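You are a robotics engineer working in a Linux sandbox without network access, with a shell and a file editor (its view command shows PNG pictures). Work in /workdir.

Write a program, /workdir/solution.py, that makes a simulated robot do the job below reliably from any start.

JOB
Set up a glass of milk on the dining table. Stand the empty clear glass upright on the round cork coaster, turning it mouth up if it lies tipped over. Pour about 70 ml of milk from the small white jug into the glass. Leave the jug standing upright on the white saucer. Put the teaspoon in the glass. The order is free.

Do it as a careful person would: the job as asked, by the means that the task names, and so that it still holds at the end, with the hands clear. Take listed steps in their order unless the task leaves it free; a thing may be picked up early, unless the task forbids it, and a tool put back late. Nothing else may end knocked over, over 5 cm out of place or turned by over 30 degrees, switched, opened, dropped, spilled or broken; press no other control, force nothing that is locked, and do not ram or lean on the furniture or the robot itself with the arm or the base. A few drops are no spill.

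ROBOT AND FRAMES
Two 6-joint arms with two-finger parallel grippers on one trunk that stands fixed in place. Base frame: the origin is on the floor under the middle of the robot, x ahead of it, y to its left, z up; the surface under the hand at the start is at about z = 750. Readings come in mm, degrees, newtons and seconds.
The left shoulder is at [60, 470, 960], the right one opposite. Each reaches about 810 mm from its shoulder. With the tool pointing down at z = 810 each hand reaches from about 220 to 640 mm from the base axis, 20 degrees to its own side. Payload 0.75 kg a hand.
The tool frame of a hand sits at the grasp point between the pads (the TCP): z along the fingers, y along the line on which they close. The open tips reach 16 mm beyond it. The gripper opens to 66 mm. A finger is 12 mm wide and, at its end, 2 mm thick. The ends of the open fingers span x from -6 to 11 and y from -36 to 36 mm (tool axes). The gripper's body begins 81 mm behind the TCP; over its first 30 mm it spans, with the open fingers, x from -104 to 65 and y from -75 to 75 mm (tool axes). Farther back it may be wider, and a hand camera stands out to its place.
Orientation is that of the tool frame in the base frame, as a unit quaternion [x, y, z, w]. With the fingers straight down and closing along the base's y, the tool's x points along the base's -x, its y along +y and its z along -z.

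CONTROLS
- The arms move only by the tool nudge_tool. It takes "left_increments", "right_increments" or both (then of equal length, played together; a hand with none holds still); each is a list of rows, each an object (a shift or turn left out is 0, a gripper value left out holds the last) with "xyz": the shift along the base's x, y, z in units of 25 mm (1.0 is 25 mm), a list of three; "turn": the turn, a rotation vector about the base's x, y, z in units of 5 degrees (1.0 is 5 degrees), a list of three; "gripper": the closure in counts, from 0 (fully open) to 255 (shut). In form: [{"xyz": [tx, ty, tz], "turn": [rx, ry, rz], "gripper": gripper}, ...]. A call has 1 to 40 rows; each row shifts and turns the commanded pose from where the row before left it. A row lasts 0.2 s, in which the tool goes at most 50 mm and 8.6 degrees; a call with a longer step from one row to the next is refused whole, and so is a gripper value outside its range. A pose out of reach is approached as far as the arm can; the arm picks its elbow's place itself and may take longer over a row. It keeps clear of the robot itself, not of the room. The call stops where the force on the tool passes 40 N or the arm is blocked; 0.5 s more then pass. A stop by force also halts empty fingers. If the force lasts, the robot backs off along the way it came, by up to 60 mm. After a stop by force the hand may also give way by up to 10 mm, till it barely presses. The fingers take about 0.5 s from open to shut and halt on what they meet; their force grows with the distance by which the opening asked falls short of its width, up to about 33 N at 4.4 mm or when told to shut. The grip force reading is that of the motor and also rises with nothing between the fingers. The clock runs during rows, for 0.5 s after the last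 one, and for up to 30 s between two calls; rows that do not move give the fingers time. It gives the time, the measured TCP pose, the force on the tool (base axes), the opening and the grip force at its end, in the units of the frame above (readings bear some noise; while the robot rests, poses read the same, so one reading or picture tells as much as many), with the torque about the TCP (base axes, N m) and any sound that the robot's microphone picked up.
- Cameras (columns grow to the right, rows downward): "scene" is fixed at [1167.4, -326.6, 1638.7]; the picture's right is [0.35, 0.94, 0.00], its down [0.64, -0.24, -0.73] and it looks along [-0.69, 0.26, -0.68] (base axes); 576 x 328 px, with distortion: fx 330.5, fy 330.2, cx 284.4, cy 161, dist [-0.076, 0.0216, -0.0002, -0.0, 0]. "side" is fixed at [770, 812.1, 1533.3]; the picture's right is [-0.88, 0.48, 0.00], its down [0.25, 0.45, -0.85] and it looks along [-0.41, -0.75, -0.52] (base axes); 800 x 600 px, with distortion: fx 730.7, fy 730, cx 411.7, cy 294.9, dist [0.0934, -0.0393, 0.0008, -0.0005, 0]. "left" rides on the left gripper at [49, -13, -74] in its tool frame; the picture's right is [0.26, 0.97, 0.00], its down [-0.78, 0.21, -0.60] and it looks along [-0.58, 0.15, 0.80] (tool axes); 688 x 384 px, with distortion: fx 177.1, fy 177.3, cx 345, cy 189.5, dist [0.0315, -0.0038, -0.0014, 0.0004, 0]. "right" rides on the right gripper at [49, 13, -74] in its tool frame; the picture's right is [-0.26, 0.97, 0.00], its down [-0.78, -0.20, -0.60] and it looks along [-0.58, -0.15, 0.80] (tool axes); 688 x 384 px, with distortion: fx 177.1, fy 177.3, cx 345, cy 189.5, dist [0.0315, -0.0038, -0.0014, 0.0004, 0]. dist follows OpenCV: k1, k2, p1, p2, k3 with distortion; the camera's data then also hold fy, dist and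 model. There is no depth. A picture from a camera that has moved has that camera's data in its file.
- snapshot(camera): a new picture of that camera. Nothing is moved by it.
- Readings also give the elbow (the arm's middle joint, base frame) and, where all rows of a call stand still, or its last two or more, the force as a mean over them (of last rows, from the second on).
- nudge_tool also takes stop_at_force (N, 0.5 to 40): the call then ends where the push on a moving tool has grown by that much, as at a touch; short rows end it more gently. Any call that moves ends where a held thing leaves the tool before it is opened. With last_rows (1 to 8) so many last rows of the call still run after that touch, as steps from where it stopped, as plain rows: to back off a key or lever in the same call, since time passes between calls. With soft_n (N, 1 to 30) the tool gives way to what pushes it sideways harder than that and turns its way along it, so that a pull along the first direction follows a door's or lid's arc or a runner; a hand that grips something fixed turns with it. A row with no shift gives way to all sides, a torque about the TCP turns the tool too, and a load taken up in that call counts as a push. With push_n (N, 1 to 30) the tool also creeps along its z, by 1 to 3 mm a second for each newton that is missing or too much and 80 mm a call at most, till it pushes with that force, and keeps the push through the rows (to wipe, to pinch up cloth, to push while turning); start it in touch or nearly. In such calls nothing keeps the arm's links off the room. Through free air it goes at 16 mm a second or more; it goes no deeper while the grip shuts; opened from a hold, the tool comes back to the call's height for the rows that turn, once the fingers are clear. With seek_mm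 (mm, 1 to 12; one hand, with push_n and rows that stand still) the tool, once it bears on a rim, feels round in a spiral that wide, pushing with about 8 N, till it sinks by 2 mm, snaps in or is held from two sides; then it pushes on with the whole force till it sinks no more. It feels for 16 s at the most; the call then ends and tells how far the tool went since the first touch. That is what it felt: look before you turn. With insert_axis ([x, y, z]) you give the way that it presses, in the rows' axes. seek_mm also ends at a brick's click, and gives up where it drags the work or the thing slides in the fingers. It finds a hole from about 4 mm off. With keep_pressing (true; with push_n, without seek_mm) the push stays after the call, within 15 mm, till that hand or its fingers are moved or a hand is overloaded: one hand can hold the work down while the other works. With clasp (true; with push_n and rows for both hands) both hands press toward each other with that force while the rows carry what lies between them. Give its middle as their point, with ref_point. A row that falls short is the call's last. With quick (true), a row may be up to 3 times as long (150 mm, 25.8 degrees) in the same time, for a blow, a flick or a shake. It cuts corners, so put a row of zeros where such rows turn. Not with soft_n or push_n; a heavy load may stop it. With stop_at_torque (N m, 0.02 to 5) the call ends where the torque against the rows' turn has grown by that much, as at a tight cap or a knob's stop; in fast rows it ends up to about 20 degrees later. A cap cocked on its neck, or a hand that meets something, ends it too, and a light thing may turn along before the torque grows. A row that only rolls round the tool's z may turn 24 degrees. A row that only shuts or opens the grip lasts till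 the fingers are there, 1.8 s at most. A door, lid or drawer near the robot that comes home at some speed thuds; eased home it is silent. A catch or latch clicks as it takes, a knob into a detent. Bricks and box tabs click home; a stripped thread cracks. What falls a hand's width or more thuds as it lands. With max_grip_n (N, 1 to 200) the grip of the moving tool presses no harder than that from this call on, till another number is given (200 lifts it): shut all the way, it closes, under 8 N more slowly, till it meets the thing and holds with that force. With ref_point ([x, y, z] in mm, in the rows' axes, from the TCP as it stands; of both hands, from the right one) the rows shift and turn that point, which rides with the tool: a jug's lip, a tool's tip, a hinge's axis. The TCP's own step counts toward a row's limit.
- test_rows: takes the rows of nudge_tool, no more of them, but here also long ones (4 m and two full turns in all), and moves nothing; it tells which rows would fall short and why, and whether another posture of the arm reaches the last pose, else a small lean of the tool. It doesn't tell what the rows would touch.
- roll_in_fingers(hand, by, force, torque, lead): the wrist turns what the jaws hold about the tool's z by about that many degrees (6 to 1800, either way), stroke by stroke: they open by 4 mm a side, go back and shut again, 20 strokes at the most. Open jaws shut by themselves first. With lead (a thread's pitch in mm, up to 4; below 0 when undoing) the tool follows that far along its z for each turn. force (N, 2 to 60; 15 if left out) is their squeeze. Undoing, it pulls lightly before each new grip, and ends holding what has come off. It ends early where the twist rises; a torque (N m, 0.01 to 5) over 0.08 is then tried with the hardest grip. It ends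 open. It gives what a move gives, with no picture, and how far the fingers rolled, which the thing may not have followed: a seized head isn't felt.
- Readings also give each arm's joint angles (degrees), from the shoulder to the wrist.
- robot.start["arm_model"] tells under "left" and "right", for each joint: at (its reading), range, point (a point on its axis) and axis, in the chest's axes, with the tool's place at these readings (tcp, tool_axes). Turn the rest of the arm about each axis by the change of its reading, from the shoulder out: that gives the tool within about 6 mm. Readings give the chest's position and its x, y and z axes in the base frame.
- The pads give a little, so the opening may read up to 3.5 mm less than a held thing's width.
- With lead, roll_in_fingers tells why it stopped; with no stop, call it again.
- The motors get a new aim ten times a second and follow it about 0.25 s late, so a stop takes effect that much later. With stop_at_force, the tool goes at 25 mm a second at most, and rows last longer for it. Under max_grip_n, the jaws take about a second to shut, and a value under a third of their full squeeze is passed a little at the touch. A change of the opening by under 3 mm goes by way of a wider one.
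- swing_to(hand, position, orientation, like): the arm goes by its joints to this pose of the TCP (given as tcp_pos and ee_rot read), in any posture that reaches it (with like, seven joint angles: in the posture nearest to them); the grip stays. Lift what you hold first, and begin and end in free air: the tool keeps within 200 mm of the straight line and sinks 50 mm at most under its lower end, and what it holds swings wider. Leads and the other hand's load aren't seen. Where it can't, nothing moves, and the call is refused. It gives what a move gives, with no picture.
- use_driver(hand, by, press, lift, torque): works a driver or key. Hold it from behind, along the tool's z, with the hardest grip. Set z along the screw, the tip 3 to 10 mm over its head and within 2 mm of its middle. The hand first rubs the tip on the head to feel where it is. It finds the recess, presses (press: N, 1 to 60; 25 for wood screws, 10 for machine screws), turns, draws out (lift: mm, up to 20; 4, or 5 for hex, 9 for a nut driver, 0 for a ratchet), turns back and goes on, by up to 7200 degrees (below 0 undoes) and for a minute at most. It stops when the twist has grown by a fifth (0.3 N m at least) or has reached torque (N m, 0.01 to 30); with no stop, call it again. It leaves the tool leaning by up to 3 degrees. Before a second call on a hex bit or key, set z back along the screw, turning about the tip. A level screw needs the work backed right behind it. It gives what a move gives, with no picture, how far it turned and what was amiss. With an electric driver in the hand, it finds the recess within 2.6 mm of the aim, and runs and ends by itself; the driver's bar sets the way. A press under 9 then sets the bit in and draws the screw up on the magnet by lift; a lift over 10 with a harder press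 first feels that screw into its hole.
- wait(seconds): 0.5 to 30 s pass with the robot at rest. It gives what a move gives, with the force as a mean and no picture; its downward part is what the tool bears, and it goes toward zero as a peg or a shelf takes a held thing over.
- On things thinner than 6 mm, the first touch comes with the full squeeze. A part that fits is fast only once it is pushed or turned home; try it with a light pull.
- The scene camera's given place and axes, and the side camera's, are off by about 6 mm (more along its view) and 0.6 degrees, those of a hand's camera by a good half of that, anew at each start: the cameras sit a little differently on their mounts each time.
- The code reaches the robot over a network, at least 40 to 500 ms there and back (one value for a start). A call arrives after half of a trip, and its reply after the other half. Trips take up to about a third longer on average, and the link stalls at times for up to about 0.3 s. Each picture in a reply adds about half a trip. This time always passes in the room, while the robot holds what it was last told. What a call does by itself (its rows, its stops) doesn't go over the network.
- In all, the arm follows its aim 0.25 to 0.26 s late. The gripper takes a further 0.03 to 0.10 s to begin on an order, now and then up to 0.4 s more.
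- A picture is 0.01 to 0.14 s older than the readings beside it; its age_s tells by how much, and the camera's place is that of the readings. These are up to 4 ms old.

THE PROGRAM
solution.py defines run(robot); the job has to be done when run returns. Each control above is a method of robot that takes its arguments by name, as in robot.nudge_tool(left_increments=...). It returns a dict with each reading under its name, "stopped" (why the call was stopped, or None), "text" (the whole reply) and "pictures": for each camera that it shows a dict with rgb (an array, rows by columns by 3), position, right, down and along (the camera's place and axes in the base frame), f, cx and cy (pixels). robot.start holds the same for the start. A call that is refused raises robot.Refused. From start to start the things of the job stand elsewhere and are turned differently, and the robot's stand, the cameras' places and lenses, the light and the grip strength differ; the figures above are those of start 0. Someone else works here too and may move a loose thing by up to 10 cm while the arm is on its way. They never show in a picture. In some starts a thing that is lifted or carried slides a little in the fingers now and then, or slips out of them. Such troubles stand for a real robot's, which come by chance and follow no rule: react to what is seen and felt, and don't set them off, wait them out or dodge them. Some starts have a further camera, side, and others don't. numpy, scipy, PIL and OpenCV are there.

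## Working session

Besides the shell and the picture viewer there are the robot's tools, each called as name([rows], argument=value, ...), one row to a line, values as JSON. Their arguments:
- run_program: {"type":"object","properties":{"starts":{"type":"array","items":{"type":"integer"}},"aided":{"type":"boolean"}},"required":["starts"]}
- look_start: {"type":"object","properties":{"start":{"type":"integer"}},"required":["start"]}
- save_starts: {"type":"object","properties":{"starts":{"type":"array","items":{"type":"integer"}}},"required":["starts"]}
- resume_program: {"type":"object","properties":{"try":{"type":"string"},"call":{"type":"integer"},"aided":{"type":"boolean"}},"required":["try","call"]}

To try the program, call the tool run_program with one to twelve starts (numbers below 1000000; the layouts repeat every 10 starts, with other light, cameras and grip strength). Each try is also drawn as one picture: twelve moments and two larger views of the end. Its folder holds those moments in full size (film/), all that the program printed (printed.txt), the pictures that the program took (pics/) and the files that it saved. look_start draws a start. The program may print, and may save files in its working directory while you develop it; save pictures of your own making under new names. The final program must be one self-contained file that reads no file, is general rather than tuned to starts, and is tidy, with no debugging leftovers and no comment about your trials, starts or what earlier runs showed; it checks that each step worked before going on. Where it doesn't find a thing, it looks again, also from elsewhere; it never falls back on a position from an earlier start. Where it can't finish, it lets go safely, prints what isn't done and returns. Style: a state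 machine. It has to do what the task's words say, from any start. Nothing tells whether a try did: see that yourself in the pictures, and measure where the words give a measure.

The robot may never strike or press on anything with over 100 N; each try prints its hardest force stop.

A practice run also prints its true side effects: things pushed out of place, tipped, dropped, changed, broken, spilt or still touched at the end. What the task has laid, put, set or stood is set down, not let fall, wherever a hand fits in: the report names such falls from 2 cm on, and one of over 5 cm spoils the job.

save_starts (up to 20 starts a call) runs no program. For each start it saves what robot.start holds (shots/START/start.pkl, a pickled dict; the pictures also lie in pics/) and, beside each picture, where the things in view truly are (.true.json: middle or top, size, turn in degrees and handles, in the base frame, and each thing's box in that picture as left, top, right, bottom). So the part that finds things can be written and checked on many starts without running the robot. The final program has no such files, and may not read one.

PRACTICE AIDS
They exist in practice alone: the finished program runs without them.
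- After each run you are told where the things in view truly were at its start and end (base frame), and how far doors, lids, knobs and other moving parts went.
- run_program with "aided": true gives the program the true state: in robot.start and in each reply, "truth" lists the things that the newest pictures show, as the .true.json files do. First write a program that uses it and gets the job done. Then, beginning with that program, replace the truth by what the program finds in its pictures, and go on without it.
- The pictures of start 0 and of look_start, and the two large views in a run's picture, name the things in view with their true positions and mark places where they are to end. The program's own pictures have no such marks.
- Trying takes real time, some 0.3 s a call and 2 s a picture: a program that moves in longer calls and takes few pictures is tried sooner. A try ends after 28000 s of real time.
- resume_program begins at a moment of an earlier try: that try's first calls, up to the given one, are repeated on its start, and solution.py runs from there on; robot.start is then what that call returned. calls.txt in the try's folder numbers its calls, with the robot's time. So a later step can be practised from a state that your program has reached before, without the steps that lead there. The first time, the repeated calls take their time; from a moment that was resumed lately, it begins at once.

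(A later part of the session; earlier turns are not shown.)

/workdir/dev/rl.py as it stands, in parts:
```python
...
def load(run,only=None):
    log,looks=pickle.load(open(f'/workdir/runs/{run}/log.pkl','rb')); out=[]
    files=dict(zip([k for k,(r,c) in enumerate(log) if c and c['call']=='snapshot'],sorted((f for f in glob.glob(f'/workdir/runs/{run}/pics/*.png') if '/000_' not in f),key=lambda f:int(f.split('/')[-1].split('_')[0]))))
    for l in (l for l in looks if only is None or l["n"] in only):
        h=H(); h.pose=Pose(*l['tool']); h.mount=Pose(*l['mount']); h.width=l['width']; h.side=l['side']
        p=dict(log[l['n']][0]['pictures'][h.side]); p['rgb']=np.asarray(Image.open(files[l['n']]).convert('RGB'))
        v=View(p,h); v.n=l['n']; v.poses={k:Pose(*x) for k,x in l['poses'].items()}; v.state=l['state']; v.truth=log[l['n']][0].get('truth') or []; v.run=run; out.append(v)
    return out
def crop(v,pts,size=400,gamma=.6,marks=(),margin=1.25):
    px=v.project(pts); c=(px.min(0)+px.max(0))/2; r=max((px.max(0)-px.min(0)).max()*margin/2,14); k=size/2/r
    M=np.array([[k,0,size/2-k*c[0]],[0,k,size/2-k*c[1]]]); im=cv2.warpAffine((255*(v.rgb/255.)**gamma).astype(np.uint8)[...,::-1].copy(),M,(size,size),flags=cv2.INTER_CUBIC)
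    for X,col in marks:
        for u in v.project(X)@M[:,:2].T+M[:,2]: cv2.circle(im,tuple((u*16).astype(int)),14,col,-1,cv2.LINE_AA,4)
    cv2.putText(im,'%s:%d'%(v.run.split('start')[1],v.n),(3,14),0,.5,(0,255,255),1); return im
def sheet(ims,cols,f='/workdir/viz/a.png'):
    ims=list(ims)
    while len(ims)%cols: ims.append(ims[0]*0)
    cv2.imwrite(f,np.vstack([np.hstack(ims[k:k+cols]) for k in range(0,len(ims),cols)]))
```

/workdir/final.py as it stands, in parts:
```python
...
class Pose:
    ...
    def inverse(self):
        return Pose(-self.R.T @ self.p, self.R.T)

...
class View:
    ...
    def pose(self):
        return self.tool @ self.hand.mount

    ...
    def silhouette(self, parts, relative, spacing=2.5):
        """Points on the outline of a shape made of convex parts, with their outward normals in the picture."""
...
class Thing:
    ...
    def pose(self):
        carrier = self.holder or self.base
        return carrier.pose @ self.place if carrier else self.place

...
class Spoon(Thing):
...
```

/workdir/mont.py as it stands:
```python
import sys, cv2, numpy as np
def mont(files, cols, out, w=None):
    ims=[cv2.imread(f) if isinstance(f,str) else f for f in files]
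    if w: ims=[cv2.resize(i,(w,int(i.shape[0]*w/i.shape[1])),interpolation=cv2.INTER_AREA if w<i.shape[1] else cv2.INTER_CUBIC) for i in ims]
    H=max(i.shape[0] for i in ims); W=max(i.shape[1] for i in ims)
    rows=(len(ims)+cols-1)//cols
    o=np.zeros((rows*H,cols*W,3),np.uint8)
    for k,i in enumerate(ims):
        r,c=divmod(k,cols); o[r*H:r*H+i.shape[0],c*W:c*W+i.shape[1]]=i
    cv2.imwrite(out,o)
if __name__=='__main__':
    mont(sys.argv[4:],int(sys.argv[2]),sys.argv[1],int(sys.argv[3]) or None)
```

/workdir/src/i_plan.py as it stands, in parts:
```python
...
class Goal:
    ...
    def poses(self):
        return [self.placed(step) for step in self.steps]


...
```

```bash
cd /workdir && cat src/l_job.py; ls runs | tail -30; ls dev; cat dev/nt.sh dev/sv.py dev/rl.py
```

```text
# ---------------------------------------------------------------- the job

MILK_WANTED, MILK_MARGIN, MILK_PER_DEGREE, STEEPEST = 70.0, 3.0, 5.4, 88.0
SURVEY = ((300, 130, 1130, 22, 12), (380, 220, 1080, 30, 0), (300, 120, 1020, 30, 0), (460, 220, 1000, -30, 0),
          (480, 300, 1000, 60, 15), (300, 340, 1000, 60, 0))
SURVEY_SHIFTS = ((0, 0, 0, 0, 0), (40, -70, -20, -25, 12), (10, 120, -20, -50, 8))
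EASES = ((14, 14), (14, 7), (10, 7), (7, 7), (14, 1), (7, 1), (1, 1))     # asked of a goal and of the pick for it
MOST_SETBACKS, MOST_PICKS, MOST_TRIES = 24, 22, 3
FAULTS = (Setback, ValueError, IndexError, cv2.error)       # a fit may also break down on a bad picture


class Job(Moves):
    """The state machine. Each state is a method that returns the next state, or None at the end."""

    def __init__(self, robot):
        super().__init__(robot)
        self.setbacks, self.picks, self.tries, self.inspected = 0, 0, 0, False
        self.pick, self.goal = None, None
        self.tilted, self.dry_tilt = 0.0, 66.0      # the jug's steepest tilt so far, and that by which milk has to show

    def run(self):
        state = self.calibrate
        while state:
            try:
                state = state()
            except FAULTS as fault:
                print(f'Setback: {fault}.')
                self.setbacks += 1
                state = self.recover if self.setbacks < MOST_SETBACKS else self.give_up

    @property
    def worker(self):
        return self.pick.hand

    def calibrate(self):
        """Finds each camera's place on its hand from the fingers, seen against the bright room."""
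        for hand in self.scene.hands:
            for lean in (50, 65, 35):
                if hand.mount is hand.given_mount:
                    self.swing(hand, post(hand, 450, 470, 1170, 0, lean))
                    views = [hand.photograph(self.scene.belief)]
                    hand.grip(24)
                    views.append(hand.photograph(self.scene.belief))
                    hand.grip(FULL_OPENING)
                    mount, share = fit_mount(hand.mount, views)
                    hand.mount = mount if share > 0.65 else hand.mount
        return self.survey

    def survey(self):
        """Looks over the table from several places, and from others while something is missing."""
        scene = self.scene
        for shift in SURVEY_SHIFTS:
            views = []
            for hand in scene.hands:
                views += self.sweep(hand, [tuple(np.add(place, shift)) for place in SURVEY])
                if not scene.other(hand).aligned:
                    scene.find(views, scene.landmarks)
            scene.find(views, scene.things)
            if not scene.missing() and scene.is_aligned():
                return self.decide
            if scene.holding():
                return self.put_down
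        print('Not found: ' + ', '.join(thing.name for thing in scene.missing()) + '.')
        return self.give_up

    def decide(self):
        """Chooses the next step."""
        scene = self.scene
        if scene.missing():
            return self.survey
        if scene.holding():
            return self.deliver
        due = Errands(self.planner, 0).due()
        if not due:
            return self.finish if self.inspected else self.inspect
        for least, least_of_pick, thing, goals in self.options(due) if self.picks < MOST_PICKS else ():
            self.pick = self.planner.best_pick(thing, goals, least, least_of_pick)
            if self.pick:
                return self.take
        if not self.inspected:
            return self.inspect
        print('No way to go on was found.')
        return self.give_up

    def options(self, things):
        """The things' goals, from easy to hard. A stop on the way ranks the lower, the more a thing has made."""
        order = sorted(itertools.product(range(len(EASES)), (False, True), things),
                       key=lambda option: option[0] + option[1] * (0.5 + 2 * option[2].stops))
        errands = lru_cache(None)(lambda least, thing: Errands(self.planner, least).choices(thing))
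        for level, stop, thing in order:
            yield (*EASES[level], thing, errands(EASES[level][0], thing)[stop])

    def take(self):
        _, hand, thing, grasp = self.pick
        scene, stations = self.scene, partial(self.planner.approach, hand, thing, grasp)
        self.picks, self.tries, self.inspected = self.picks + 1, 0, False
        self.planner.tried.append(stations()[2])
        self.planner.blind = []
        self.park(scene.other(hand))
        self.swing(hand, stations()[0])
        self.watch(hand)
        hand.grip(thing.opening)
        self.glide(hand, stations()[0], 12.0, 3.0)
        self.watch(hand, thing)
        hand.way_out = stations()[:1]
        self.glide(hand, stations()[1], 10.0, 1.5)
        self.watch(hand, thing)
        self.glide(hand, stations()[1], 5.0, 1.2)
        hand.way_out = stations()[:2]
        self.reach_in(hand, thing, grasp)
        hand.grip(0)
        scene.attach(thing, hand, grasp)
        self.check_grip(hand)
        hand.way_out = []
        self.watch(hand)
        self.glide(hand, hand.target.shifted(CARRY_HEIGHT * UP), 5.0, 2.0)
        self.check_grip(hand)
        scene.belief.loosen(thing, thing.freedom(thing.pose, 2, 7))
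        self.watch(hand)
        return self.deliver

    def reach_in(self, hand, thing, grasp):
        """Goes the last way to a grasp: round a vessel's wall, or down to the table on both sides of the spoon."""
        at = thing.pose @ grasp.tool
        self.glide(hand, at.shifted(-(grasp.depth + 4) * at.R[:, 2]), 5.0, 1.0)
        self.watch(hand, thing)
        at = thing.pose @ grasp.tool
        if thing is self.scene.spoon:
            self.glide(hand, at.shifted(6 * UP), 3.0, 1.0)
            self.press_down(hand, lambda: hand.pose.p[2] - at.p[2], 4.0)
            return
        self.glide(hand, at, 4.0)
        if hand.pose.gap(at)[0] > 11:
            raise Setback(f'the fingers met the {thing.name} too early')
        hand.settle(1.0, 3)

    def deliver(self):
        """Chooses a goal for the thing as it lies in the fingers, and carries it there."""
        hand, thing, other = self.worker, self.worker.load, self.scene.other(self.worker)
        if thing.reach() < thing.secure or self.tries == MOST_TRIES:
            return self.put_down
        self.tries += 1
        self.park(other)
        self.goal = goal = self.choose_goal(hand, thing)
        if not goal:
            return self.put_down
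        if goal.kind != 'rest':
            self.look_on(other, goal)
        elif not goal.base and not (thing is self.scene.glass and thing.pose.tilt > 45):
            thing.stops += 1
        self.carry(hand, goal.poses[0])
        return {'rest': self.set_down, 'pour': self.pour, 'dip': self.dip}[goal.kind]

    def choose_goal(self, hand, thing):
        for least, _, _, goals in self.options([thing]):
            goal = self.planner.best_goal(hand, goals, least - RESERVE)
            if goal:
                return goal
        return None

    def put_down(self):
        """Takes the held thing to the nearest free place, so that it can be picked up anew."""
        hand = self.worker
        nearby = Errands(self.planner, 0).nearby(hand.load)
        found = (self.planner.best_goal(hand, goals, -4) for goals in nearby[int(hand.load.pose.tilt > 30):])
        self.goal = next(filter(None, found), nearby[0][0])
        self.carry(hand, self.goal.poses[0])
        return self.set_down

    def set_down(self):
        hand, goal = self.worker, self.goal
        thing = hand.load
        self.bring(hand, goal.poses[0], 6.0, 2.0)
        self.watch(hand, *[goal.base] * bool(goal.base))
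        hand.way_out = [hand.target]
        self.bring(hand, goal.poses[1].shifted(12 * UP))
        self.watch(hand)
        self.bring(hand, goal.poses[1].shifted(9 * UP), 3.0, 1.0)
        floor = goal.poses[1](thing.corners)[:, 2].min()
        self.press_down(hand, lambda: thing.pose(thing.corners)[:, 2].min() - floor, thing.give)
        if thing is self.scene.spoon:       # the fingertips need room to open above the table
            self.glide(hand, hand.pose.shifted(3 * UP))
        self.let_go(hand)
        pose = thing.pose
        self.scene.lay(thing, Pose([*pose.p[:2], TABLE], rot_z(pose.yaw)))
        self.watch(hand)
        self.withdraw(hand)
        self.watch(hand, thing)
        return self.decide

    def pour(self):
        """Tilts the jug step by step, while the other hand reads the level in the glass."""
        scene, hand, goal = self.scene, self.worker, self.goal
        observer = scene.other(hand)
        for tilt in POUR_TILTS[:3]:
            self.check_hold(hand, scene.jug.secure)
            self.bring(hand, goal.placed(pouring(goal.yaw, tilt)), 6.0, 2.0)
            hand.way_out.append(hand.target)
            self.watch_glass(observer)
            self.watch(hand)
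        while scene.milk < MILK_WANTED - MILK_MARGIN and tilt < STEEPEST:
            self.check_hold(hand, scene.jug.secure - 3)
            step = max(0.55 * (MILK_WANTED - scene.milk) / MILK_PER_DEGREE, self.tilted - 5 - tilt)
            tilt += np.clip(step, 0.7, 3.0)
            self.tilted = max(self.tilted, tilt)
            self.bring(hand, goal.placed(pouring(goal.yaw, tilt)), 3.0, 2.5)
            self.watch(hand)
            self.read_level(observer)
            if scene.milk < 10 and tilt > self.dry_tilt:
                self.dry_tilt += 5.0
                self.planner.blind.append(observer.pose)
                raise Setback('no milk is seen in the glass')
        scene.poured, scene.jug.stops, self.tries = True, 0, 0
        self.withdraw(hand)
        self.read_level(observer)
        self.watch(hand)
        return self.deliver

    def read_level(self, observer):
        """Reads the milk in the glass until it has stopped rising."""
        scene = self.scene
        for _ in range(6):
            before = scene.milk
            self.robot.wait(seconds=2.0)
            scene.milk = milk_in(scene.glass, self.watch_glass(observer))
            scene.glass.filled |= scene.milk > 0
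            if scene.milk < before + 1.5 or scene.milk > MILK_WANTED:
                return

    def dip(self):
        """Lowers the spoon until its bowl stands on the bottom of the glass, and lets it lean on the rim."""
        scene, hand, goal = self.scene, self.worker, self.goal
        spoon, observer = scene.spoon, scene.other(hand)
        self.bring(hand, goal.poses[0], 6.0, 2.0)
        self.watch_glass(observer)
        self.watch(hand)
        self.bring(hand, goal.poses[0])
        hand.way_out = [hand.target]
        self.bring(hand, goal.poses[1].shifted(45 * UP))
        self.watch_glass(observer)
        self.bring(hand, goal.poses[1].shifted(8 * UP))
        self.press_down(hand, lambda: spoon.pose(SPOON_TIP)[2] - goal.poses[1](SPOON_TIP)[2], spoon.give, -5.0)
        self.check_dipped(observer)
        self.let_go(hand)
        scene.lay(spoon, goal.placed(dipping(goal.yaw, SPOON_LEAN, GLASS_FLOOR)))
        spoon.place, spoon.base = scene.glass.pose.inverse() @ spoon.pose, scene.glass
        self.withdraw(hand)
        self.check_dipped(observer)
        return self.decide

    def check_dipped(self, observer):
        scene = self.scene
        if dark_share(scene.glass, self.watch_glass(observer), scene.milk) < 0.02:
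            self.planner.blind.append(observer.pose)
            if not scene.spoon.holder:
                scene.lose(scene.spoon)
            raise Setback('the teaspoon is not seen in the milk')

    def inspect(self):
        """Looks everything over once more before ending, so that whatever has moved is put right."""
        self.inspected = True
        return self.survey

    def recover(self):
        """Gives up a thing that has left the fingers, and backs out of where the hands are."""
        for hand in self.scene.hands:
            if hand.load and not self.is_gripping(hand):
                thing = hand.load
                hand.grip(thing.opening)
                hand.way_out = hand.way_out or [hand.pose.shifted(70 * UP)]
                self.scene.lose(thing)
            self.withdraw(hand)
        return self.decide

    def give_up(self):
        """Backs out and sets down what is held."""
        for _ in range(3):
            with contextlib.suppress(*FAULTS):
                self.recover()
                if self.scene.holding():
                    self.put_down()
                    self.set_down()
        return self.finish

    def finish(self):
        """Draws the hands back and tells how things stand."""
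        for hand in self.scene.hands * 2:
            with contextlib.suppress(*FAULTS):
                self.withdraw(hand)
                self.park(hand)
        scene = self.scene
        steps = {'the glass on the coaster': scene.glass_is_placed(),
                 f'about {MILK_WANTED:.0f} ml of milk in the glass': abs(scene.milk - MILK_WANTED) < 12,
                 'the jug on the saucer': scene.jug_is_placed(), 'the teaspoon in the glass': scene.spoon.base}
        left = [step for step, done in steps.items() if not done]
        print('Not done: ' + '; '.join(left) + '.' if left else 'Done.', f'The glass holds {scene.milk:.0f} ml.')


def run(robot):
    Job(robot).run()
013_start57
013_start58
014_start50
014_start52
014_start54
014_start57
014_start58
014_start61
014_start63
014_start69
015_start45
015_start47
015_start48
015_start50
015_start52
015_start57
015_start58
015_start63
016_start48
016_start57
016_start70
016_start71
016_start72
016_start73
016_start74
016_start75
016_start76
016_start77
016_start78
016_start79
ba.pkl
ba.py
e1.py
e2.py
e3.py
e4.py
e5.py
e6.py
e7.py
ed.py
em.py
eng.py
fing.py
hx.py
kin.py
kinr.py
kk.sh
lib0.py
look.py
milkdata.py
nt.sh
off.py
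plot.py
rl.py
sv.py
svall.sh
t1.py
t10.py
t11.py
t12.py
t13.py
t14.py
t15.py
t16.py
t17.py
t18.py
t19.py
t2.pkl
t2.py
t20.py
t3.py
t4.py
t5.py
t6.py
t7.py
t8.py
t9.py
tail.py
vis0.py
#!/bin/bash
# compact notes: drops landmarks from look lines
sed -E 's/ (tea t|sauce|coast) [0-9]+:[0-9.-]+(\([^)]*\))?//g; s/ tea t OUT//' /workdir/runs/$1/notes.txt | cut -c1-170
"""replays recorded surveys"""
exec(open('/workdir/dev/off.py').read())
from PIL import Image
class Rob:
    Refused=RuntimeError
    def __init__(s,start): s.start=start
    def snapshot(s,camera): return {'pictures':{camera:s.next}}
def recorded(run):
    log,looks=pickle.load(open(f'/workdir/runs/{run}/log.pkl','rb'))
    files=dict(zip([k for k,(r,c) in enumerate(log) if c and c['call']=='snapshot'],sorted((f for f in glob.glob(f'/workdir/runs/{run}/pics/*.png') if '/000_' not in f),key=lambda f:int(f.split('/')[-1].split('_')[0]))))
    out=[]
    for l in looks:
        if l.get('state')!='survey' or l['n']>100: break
        p=dict(log[l['n']][0]['pictures'][l['side']]); p['rgb']=np.asarray(Image.open(files[l['n']]).convert('RGB')); out.append((l,p))
    T=[t for r,c in log[:40][::-1] for t in r.get('truth') or []]
    return log[0][0],out,true_poses(T)
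def replay(run,verbose=False,rounds=3):
    start,shots,T=recorded(run); rob=Rob(start); job=Job(rob); s=job.scene; H={h.side:h for h in s.hands}; queue=list(shots); last={}; flags=[]
    for l,p in shots: H[l['side']].mount=Pose(*l['mount'])
    acc=s.belief.accept
    def accept(g): last['a']=len(last['g'].things) if 'g' in last else 0; last['g']=g; acc(g)
    s.belief.accept=accept
    class End(Exception): pass
    def swing(h,pose,*a):
        if not queue and h.side=='right': raise End
        if not queue: raise Setback('x')
        if queue[0][0]['side']!=h.side: raise Setback('x')
        l,rob.next=queue.pop(0); h.width=l['width']; last['n']=l['n']
    job.swing=swing; job.park=lambda h:None
    for h in s.hands: h.grip=lambda *a,**k:None
    look=s.look
    def lk(h,*a,**k):
        r=look(h,*a,**k); g=last.pop('g',None); o=s.other(h)
        h.q=h.solve(post(h,*PARKING)) if False else h.q
        flags.append('-' if not g else str(min(9,int(np.linalg.norm(g.twists[3:6])))) + 'X'*sum(t not in g.count for t in s.known())+'a'*last.pop('a',0)+'?'*(not h.aligned))
        if verbose: print(last['n'],h.side[0],*(['%.0f/%.1f'%(np.linalg.norm(g.twists[:3]),np.linalg.norm(g.twists[3:6]))]+['%s %s'%(t.name[:5],'%d:%.2f'%(g.count[t],g.support[t]) if t in g.count else 'OUT') for t in s.known() if g.count.get(t,99)>0] if g else ['not aligned']))
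        return r
    s.look=lk
    def park(h): h.q=h.wanted=h.solve(post(h,*PARKING))
    job.park=park
    t0=time.time()
    try: nxt=job.survey().__name__
    except End: nxt='MORE'
    for h in s.hands: park(h)
    E={t:(t.centre-T[t.name](t.middle))[:2] for t in s.known() if t.name in T}; m=np.mean(list(E.values()),0) if E else 0
    print(run[:3]+run[9:],nxt,len(shots)-len(queue),'%.0fs'%(time.time()-t0),' '.join(flags),'| drift',np.round(m),*['%s%.0f'%(t.name[:4],np.linalg.norm(e-m)) for t,e in E.items()],*['NO-'+t.name for t in s.things if t.lost],flush=True)
    return job
if __name__=='__main__':
    for run in sys.argv[1:]: replay(run.split('/')[-1],len(sys.argv)==2)
"""load looks of a run as views"""
exec(open('/workdir/dev/off.py').read())
from PIL import Image
class H: pass
def load(run,only=None):
    log,looks=pickle.load(open(f'/workdir/runs/{run}/log.pkl','rb')); out=[]
    files=dict(zip([k for k,(r,c) in enumerate(log) if c and c['call']=='snapshot'],sorted((f for f in glob.glob(f'/workdir/runs/{run}/pics/*.png') if '/000_' not in f),key=lambda f:int(f.split('/')[-1].split('_')[0]))))
    for l in (l for l in looks if only is None or l["n"] in only):
        h=H(); h.pose=Pose(*l['tool']); h.mount=Pose(*l['mount']); h.width=l['width']; h.side=l['side']
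        p=dict(log[l['n']][0]['pictures'][h.side]); p['rgb']=np.asarray(Image.open(files[l['n']]).convert('RGB'))
        v=View(p,h); v.n=l['n']; v.poses={k:Pose(*x) for k,x in l['poses'].items()}; v.state=l['state']; v.truth=log[l['n']][0].get('truth') or []; v.run=run; out.append(v)
    return out
def crop(v,pts,size=400,gamma=.6,marks=(),margin=1.25):
    px=v.project(pts); c=(px.min(0)+px.max(0))/2; r=max((px.max(0)-px.min(0)).max()*margin/2,14); k=size/2/r
    M=np.array([[k,0,size/2-k*c[0]],[0,k,size/2-k*c[1]]]); im=cv2.warpAffine((255*(v.rgb/255.)**gamma).astype(np.uint8)[...,::-1].copy(),M,(size,size),flags=cv2.INTER_CUBIC)
    for X,col in marks:
        for u in v.project(X)@M[:,:2].T+M[:,2]: cv2.circle(im,tuple((u*16).astype(int)),14,col,-1,cv2.LINE_AA,4)
    cv2.putText(im,'%s:%d'%(v.run.split('start')[1],v.n),(3,14),0,.5,(0,255,255),1); return im
def sheet(ims,cols,f='/workdir/viz/a.png'):
    ims=list(ims)
    while len(ims)%cols: ims.append(ims[0]*0)
    cv2.imwrite(f,np.vstack([np.hstack(ims[k:k+cols]) for k in range(0,len(ims),cols)]))
```

```bash
cd /workdir && cat dev/off.py; for s in 72 77 78; do echo == $s; dev/nt.sh 016_start$s | grep -n -E "==|PRINT|STOP|found" | cut -c1-200 | tail -22; done
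```

```text
import sys; sys.path[:0]=['/workdir/dev','/workdir']
import glob,pickle,time
for f in sorted(glob.glob('/workdir/src/[a-y]_*.py')): exec(compile(open(f).read(),f,'exec'))
from vis0 import up,dots,pics
from mont import mont
np.set_printoptions(suppress=True,linewidth=220,precision=2)
class Fake:
    Refused=RuntimeError
    def __init__(s,start): s.start=start
    def snapshot(s,camera): return {'pictures':{camera:s.next}}
def lying(c,hd):
    R=rot_z(hd)@rot_y(90-np.degrees(np.arctan((GLASS_RIM-GLASS_FOOT)/92))); p=np.array([c[0],c[1],0.])-46*R[:,2]; p[2]=750+GLASS_FOOT*abs(R[2,0]); return Pose(p,R)
def true_poses(T):
    T={t['name']:t for t in T[::-1]}; o={}
    if 'milk jug' in T: j=T['milk jug']; o['jug']=Pose(np.r_[j['centre'][:2],j['centre'][2]-50]-18.1*towards(j['yaw']),rot_z(j['yaw']))
    for n in('saucer','coaster'):
        if n in T: o[n]=Pose(np.r_[T[n]['top'][:2],750])
    if 'teaspoon' in T: t=T['teaspoon']; o['teaspoon']=Pose(np.r_[t['centre'][:2],750],rot_z(t['yaw']))
    if 'lid' in T: o['tea tin']=Pose(np.r_[T['lid']['centre'][:2],750],rot_z(T['lid']['yaw']))
    if 'tumbler' in T: g=T['tumbler']; o['glass']=lying(g['centre'],180) if g['tilt']>45 else Pose(np.r_[g['centre'][:2],g['centre'][2]-46])
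    return o
def make_things(): return [Saucer(),Coaster(),Jug(),Tin(),Spoon(),Glass()]
def overlay(view,things,k=2,gamma=.7):
    im=up(view.rgb,k,gamma)
    for t in things:
        if t.place is None: continue
        rel=view.pose.inverse()@t.pose
        for X,N,line,_ in t.marks(view,rel):
            if len(X): c=rel(X); dots(im,view.pixels(c[view.shows(c)]),k,(0,0,255) if line=='rough' else (0,255,0),.7)
    return im
== 72
187:[364 485s] STOP stopped in row 1 (right hand): the force on the tool passed its limit at 40 N (the readings are from after the stop); the commanded pose is now the measur
188:[364 485s] PRINT Setback: the right arm was stopped: stopped in row 1 (right hand): the force on the tool passed its limit at 40 N (the readings are from after the stop);
189:[364 485s] == recover
190:[364 485s] == deliver
191:[364 485s] == put_down
196:[368 490s] == set_down
202:[390 511s] == take right jug ease 17 cost 1 tip [21.2 19.1 72.1] [ 39.7  38.5  74.9  -2.9  64.5 150.6]
209:[417 534s] == deliver
214:[421 541s] == set_down
223:[440 558s] PRINT Setback: the jug is not seen where it was.
224:[440 558s] == recover
225:[440 558s] == survey
238:[467 597s] found saucer [ 652. -282.  767.] y0 t0; coaster [302.  41. 753.] y-0 t0; tea tin [599. -96. 808.] y2 t0; teaspoon [437. 165. 757.] y112 t0; glass [392. -95. 79
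254:[495 640s] found saucer [ 652. -281.  767.] y0 t0; coaster [302.  41. 753.] y-0 t0; tea tin [598. -95. 808.] y2 t0; teaspoon [436. 165. 757.] y113 t0; glass [391. -95. 79
267:[523 679s] found saucer [ 652. -281.  767.] y0 t0; coaster [302.  41. 753.] y-0 t0; tea tin [598. -96. 808.] y2 t0; teaspoon [437. 165. 757.] y113 t0; glass [391. -94. 79
268:[523 679s] PRINT Not found: jug.
269:[523 679s] == give_up
270:[523 679s] == recover
271:[523 679s] == recover
272:[523 679s] == recover
273:[523 679s] == finish
274:[524 682s] PRINT Not done: the glass on the coaster; the jug on the saucer; the teaspoon in the glass. The glass holds 65 ml.
== 77
17:[38 59s] found saucer [ 654. -283.  767.] y-0 t0; coaster [251. 134. 753.] y0 t0; jug [ 415. -350.  800.] y-83 t0; tea tin [ 602. -104.  808.] y1 t0; teaspoon [633. 125. 
18:[38 59s] == take right glass ease 25 cost 0 tip [-36.6   0.   62. ] [ 61.4  44.   97.2 -94.3  58.9  48.3]
26:[65 103s] == deliver
31:[71 120s] == set_down
37:[95 142s] == take right jug ease 25 cost 1 tip [21.2 19.1 72.1] [ 14.7  21.6 104.8   7.6  57.8 -36.4]
45:[119 167s] == deliver
50:[126 183s] == pour
108:[217 298s] == deliver
116:[226 341s] == set_down
129:[252 364s] PRINT Setback: the jug is not seen where it was.
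130:[252 364s] == recover
131:[252 364s] == survey
144:[279 405s] found saucer [ 657. -285.  767.] y-0 t0; coaster [256. 133. 753.] y0 t0; tea tin [ 605. -101.  808.] y1 t0; teaspoon [638. 122. 757.] y157 t0; glass [294. -48.
159:[307 449s] found saucer [ 657. -284.  767.] y-0 t0; coaster [255. 133. 753.] y0 t0; tea tin [ 604. -100.  808.] y1 t0; teaspoon [637. 123. 757.] y157 t0; glass [293. -47.
172:[335 491s] found saucer [ 657. -283.  767.] y-0 t0; coaster [254. 134. 753.] y0 t0; tea tin [ 604. -100.  808.] y1 t0; teaspoon [637. 124. 757.] y157 t0; glass [293. -47.
173:[335 491s] PRINT Not found: jug.
174:[335 491s] == give_up
175:[335 491s] == recover
176:[335 491s] == recover
177:[335 491s] == recover
178:[335 491s] == finish
179:[336 493s] PRINT Not done: the glass on the coaster; the jug on the saucer; the teaspoon in the glass. The glass holds 66 ml.
== 78
108:[205 292s] == recover
109:[208 301s] == deliver
113:[214 316s] == pour
179:[305 436s] PRINT Setback: no milk is seen in the glass.
180:[305 436s] == recover
181:[308 444s] == deliver
185:[314 460s] == pour
202:[343 497s] == deliver
209:[352 520s] == set_down
218:[377 545s] PRINT Setback: the jug is not seen where it was.
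219:[377 545s] == recover
220:[377 545s] == survey
233:[404 590s] found saucer [ 669. -404.  767.] y0 t0; coaster [323. 167. 753.] y-0 t0; tea tin [ 606. -104.  808.] y90 t0; teaspoon [478. 181. 757.] y81 t0; glass [295. -48.
247:[432 639s] found saucer [ 668. -405.  767.] y0 t0; coaster [324. 167. 753.] y-0 t0; tea tin [ 605. -105.  808.] y90 t0; teaspoon [478. 181. 757.] y81 t0; glass [295. -48.
260:[460 684s] found saucer [ 668. -404.  767.] y0 t0; coaster [324. 167. 753.] y-0 t0; tea tin [ 605. -105.  808.] y90 t0; teaspoon [478. 181. 757.] y81 t0; glass [295. -48.
261:[460 684s] PRINT Not found: jug.
262:[460 684s] == give_up
263:[460 684s] == recover
264:[460 684s] == recover
265:[460 684s] == recover
266:[460 684s] == finish
267:[461 689s] PRINT Not done: the glass on the coaster; the jug on the saucer; the teaspoon in the glass. The glass holds 66 ml.
```

```bash
cd /workdir && dev/nt.sh 016_start77 | sed -n '108,145p'; ls runs/016_start77/o2[2-7]*.jpg | tr '\n' ' '; cd runs/016_start77 && python /workdir/mont.py /workdir/viz/a.png 3 640 $(ls o2[3-6]*.jpg | head -12)
```

```text
[217 298s] == deliver
[218 305s]    goal rest saucer 165 q [16.2 52.6 46.8  2.1 77.  84.9] reach 27
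[220 331s]   look r w4.1 1/0.4 jug*r27 328:0.94(-1,1,1 t3/3) glass 22:0.35(-1,0,0)
[222 334s]   look r w4.1 2/0.3 jug*r27 313:0.92(-0,1,1 t5/6) teasp 97:0.79(-5,-0,0)
[223 338s]    force right 29 [21.2, 43.9, 0.0, 58.3, 1.6, 74.3, 50.9]
[224 338s]   look r w4.1 1/0.2 jug*r27 313:0.85(1,0,0 t7/7)
[225 341s]    force right 35 [16.4, 51.2, 0.0, 44.5, 1.6, 81.0, 85.1]
[226 341s]   look r w4.1 1/0.1 jug*r27 106:0.71(-0,0,-1 t7/8)
[226 341s] == set_down
[228 343s]    force right 41 [16.4, 51.1, 0.0, 45.0, 2.1, 80.3, 85.3]
[229 344s]    force right 40 [16.4, 50.4, 0.0, 45.7, 2.1, 79.8, 85.3]
[230 344s]   look r w4.1 0/0.0 jug*r27 105:0.70(-0,0,-1 t8/8)
[233 348s]    force right 33 [16.4, 50.8, 0.0, 48.2, 1.7, 77.2, 85.7]
[234 348s]   look r w4.1 0/0.0 jug*r27 97:0.73(0,0,-1 t7/8)
[235 349s]    force right 36 [16.4, 50.8, 0.0, 49.4, 1.7, 75.4, 85.4]
[238 351s]    force right 30 [16.4, 50.5, 0.0, 49.0, 1.6, 75.7, 85.4]
[239 352s]    force right 38 [16.4, 50.5, 0.0, 49.3, 1.3, 75.4, 85.4]
[246 358s]    pressed: height 9.0 -> -2.2 in 7
[248 360s]   look r w29.2 1/0.1 jug 86:0.44(-1,-4,0)
[251 364s]   look r w29.1 0/0.1 jug OUT(-1,-4,0)
[252 364s]   look r w29.1 0/0.1 jug OUT(-1,-4,0)
[252 364s] PRINT Setback: the jug is not seen where it was.
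[252 364s] == recover
[252 364s] == survey
[255 370s]   look r w66.0 1/0.1 teasp 29:0.87(-5,0,0) glass 77:0.76(-1,0,0)
[257 372s]   look r w66.0 1/0.2 teasp 19:1.00(-5,0,0) glass 96:0.81(-1,0,0)
[259 374s]   look r w66.0 1/0.1 teasp 40:0.90(-4,-1,0) glass 77:0.73(-1,-1,0)
[261 378s]   look r w66.0 1/0.2 teasp 51:0.85(-3,1,0)
[263 382s]   look r w66.0 1/0.1 teasp 33:0.88(-4,1,0) glass 119:0.57(-1,0,0)
[265 384s]   look r w66.0 1/0.1 teasp 35:0.85(-3,1,0)
[269 391s]   look l w65.9 5/0.2 teasp 33:0.84(-3,0,0) glass 87:0.82(-1,-1,0)
[271 393s]   look l w65.9 3/0.2 teasp 35:0.78(-3,0,0) glass 108:0.78(-1,-0,0)
[273 395s]   look l w65.9 3/0.2 teasp 37:0.93(-3,1,0) glass 43:0.67(-1,1,0)
[275 398s]   look l w65.9 2/0.4 teasp 18:0.13(-3,1,0)
[277 402s]   look l w65.9 2/0.2 teasp 46:1.00(-3,0,0) glass 33:0.65(-1,0,0)
[279 405s]   look l w65.9 0/0.2 teasp 30:1.00(-3,1,0) glass 13:0.60(-1,1,0)
[279 405s] found saucer [ 657. -285.  767.] y-0 t0; coaster [256. 133. 753.] y0 t0; tea tin [ 605. -101.  808.] y1 t0; teaspoon [638. 122. 757.] y157 t0; glass [294. -48.
[283 414s]   look r w66.0 1/0.1 teasp 49:0.95(-3,1,0)
runs/016_start77/o220.jpg runs/016_start77/o222.jpg runs/016_start77/o224.jpg runs/016_start77/o226.jpg runs/016_start77/o230.jpg runs/016_start77/o234.jpg runs/016_start77/o248.jpg runs/016_start77/o251.jpg runs/016_start77/o252.jpg runs/016_start77/o255.jpg runs/016_start77/o257.jpg runs/016_start77/o259.jpg runs/016_start77/o261.jpg runs/016_start77/o263.jpg runs/016_start77/o265.jpg runs/016_start77/o269.jpg runs/016_start77/o271.jpg runs/016_start77/o273.jpg runs/016_start77/o275.jpg runs/016_start77/o277.jpg runs/016_start77/o279.jpg 
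```

View /workdir/viz/a.png

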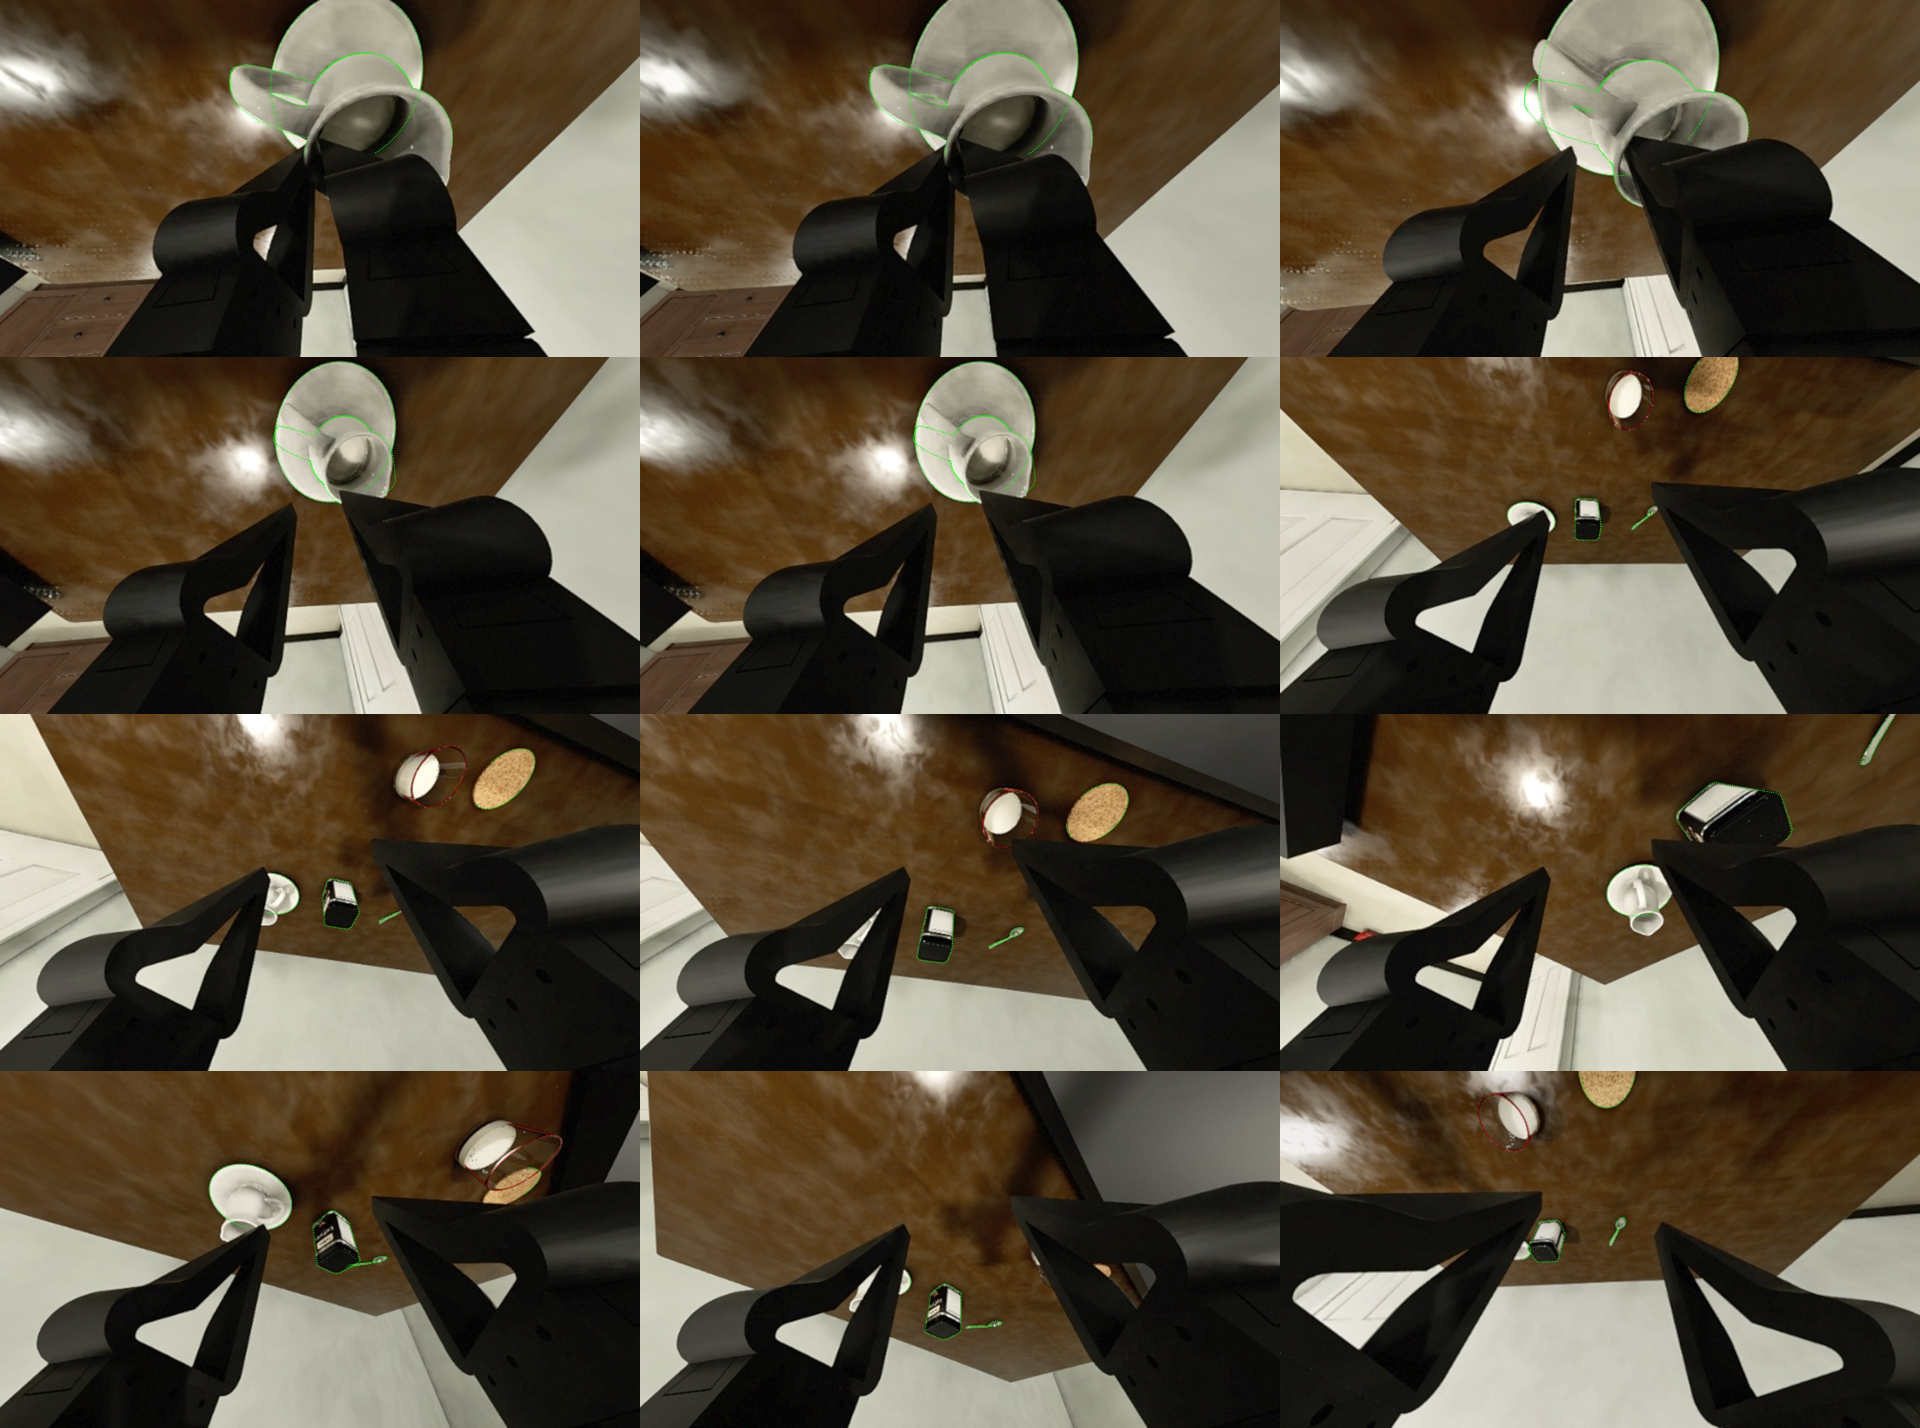

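```bash
cd /workdir && dev/nt.sh 016_start70 | awk -F'[[ ]' '$2>=355 && $2<=376' | cut -c1-150; dev/nt.sh 016_start57 | awk -F'[[ ]' '($2>=500 && $2<=530)||($2>=552 && $2<=570)' | cut -c1-150; dev/nt.sh 015_start47 | awk -F'[[ ]' '$2>=415 && $2<=433'| cut -c1-150
```

```text
[359 528s]    pressed: height 7.4 -> -2.3 in 6
[362 531s]   look r w20.5 1/0.2 teasp 201:0.30(-5,-2,0)
[365 535s]   look r w20.5 2/0.2 teasp 140:0.50(-7,-2,0)
[365 535s] == take left teaspoon ease 25 cost 3 tip [-34.9   0.    2.5] [-46.1  53.2  63.  -19.1  62.   84.3]
[368 546s]   look l w28.9 2/0.2 teasp OUT(-7,-2,0)
[372 550s]   look l w20.2 1/0.1 teasp OUT(-4,2,0)
[373 550s]   look l w20.2 1/0.1 teasp OUT(-4,2,0)
[373 550s] PRINT Setback: the teaspoon is not seen where it was.
[373 550s] == recover
[373 550s] == survey
[500 711s]   look l w19.8 2/0.1 teasp 184:0.56(-2,-0,0)
[503 714s]   look l w19.8 1/0.1 teasp 131:0.60(-2,0,0)
[503 714s] == take left teaspoon ease 25 cost 6 tip [-36.    0.7   2.8] [-32.7  50.9  66.5  -7.8  55.2 149.7]
[505 718s]   look l w19.8 1/0.5 jug 33:0.72(1,-0,0) teasp 90:0.61(-2,1,0) glass 43:0.70(-0,1,0)
[507 720s]      settle left 2.8
[508 720s]   look l w19.8 1/0.1 jug 39:0.57(1,-0,0) teasp 89:0.69(-2,1,0) glass 44:0.73(-0,1,0)
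[512 725s]   look l w19.8 2/0.3 teasp OUT(-2,2,0) glass 26:0.70(-0,1,0)
[513 725s]   look l w19.8 0/0.1 teasp OUT(-2,2,0) glass 26:0.55(-0,1,0)
[513 725s] PRINT Setback: the teaspoon is not seen where it was.
[513 725s] == recover
[514 730s] == survey
[518 741s]   look r w66.0 2/0.0 glass 77:0.76(-0,1,0)
[520 743s]   look r w66.0 1/0.1 jug 11:0.88(1,-0,0) glass 125:0.44(-0,1,0)
[522 745s]   look r w66.0 1/0.1 glass 89:0.65(0,-0,0)
[524 748s]   look r w66.0 0/0.1 jug 41:1.00(1,-0,0)
[526 752s]   look r w66.0 1/0.4 jug 12:1.00(1,-0,0) glass 11:-0.30(-1,1,0)
[528 754s]   look r w66.0 1/0.3
[563 802s]      settle left 3.8
[564 802s]   look l w19.6 0/0.1 teasp OUT(-2,2,0) glass 21:0.26(-1,1,0)
[565 802s]   look l w19.6 1/0.1 teasp 151:0.25(-2,2,0) glass 21:0.26(-1,1,0)
[425 588s]    pressed: height 10.9 -> -1.9 in 6
[427 590s]   look l w18.4 1/0.1 teasp 158:0.22(-1,-4,0)
[430 593s]   look l w19.7 2/0.2 teasp OUT(-1,-5,0)
[431 593s]   look l w19.7 0/0.0 teasp OUT(-1,-5,0)
[431 593s] PRINT Setback: the teaspoon is not seen where it was.
[431 593s] == recover
[431 593s] == survey
```

```bash
cd /workdir && cat > dev/t21.py <<'E'
exec(open('/workdir/dev/rl.py').read())
sp=Spoon(); ims=[]
for run,ns in (('016_start70',(362,365,368,372)),('016_start57',(500,508,512,564)),('015_start47',(427,430))):
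    for v in load(run,ns):
        P=v.poses['teaspoon']; X,N=v.silhouette(sp.parts,v.pose.inverse()@P)
        ims.append(crop(v,P(sp.corners),480,.7,[(P(X)[::3],(0,255,0))]))
sheet(ims,4)
E
python dev/t21.py
```

```text
(no output)
```

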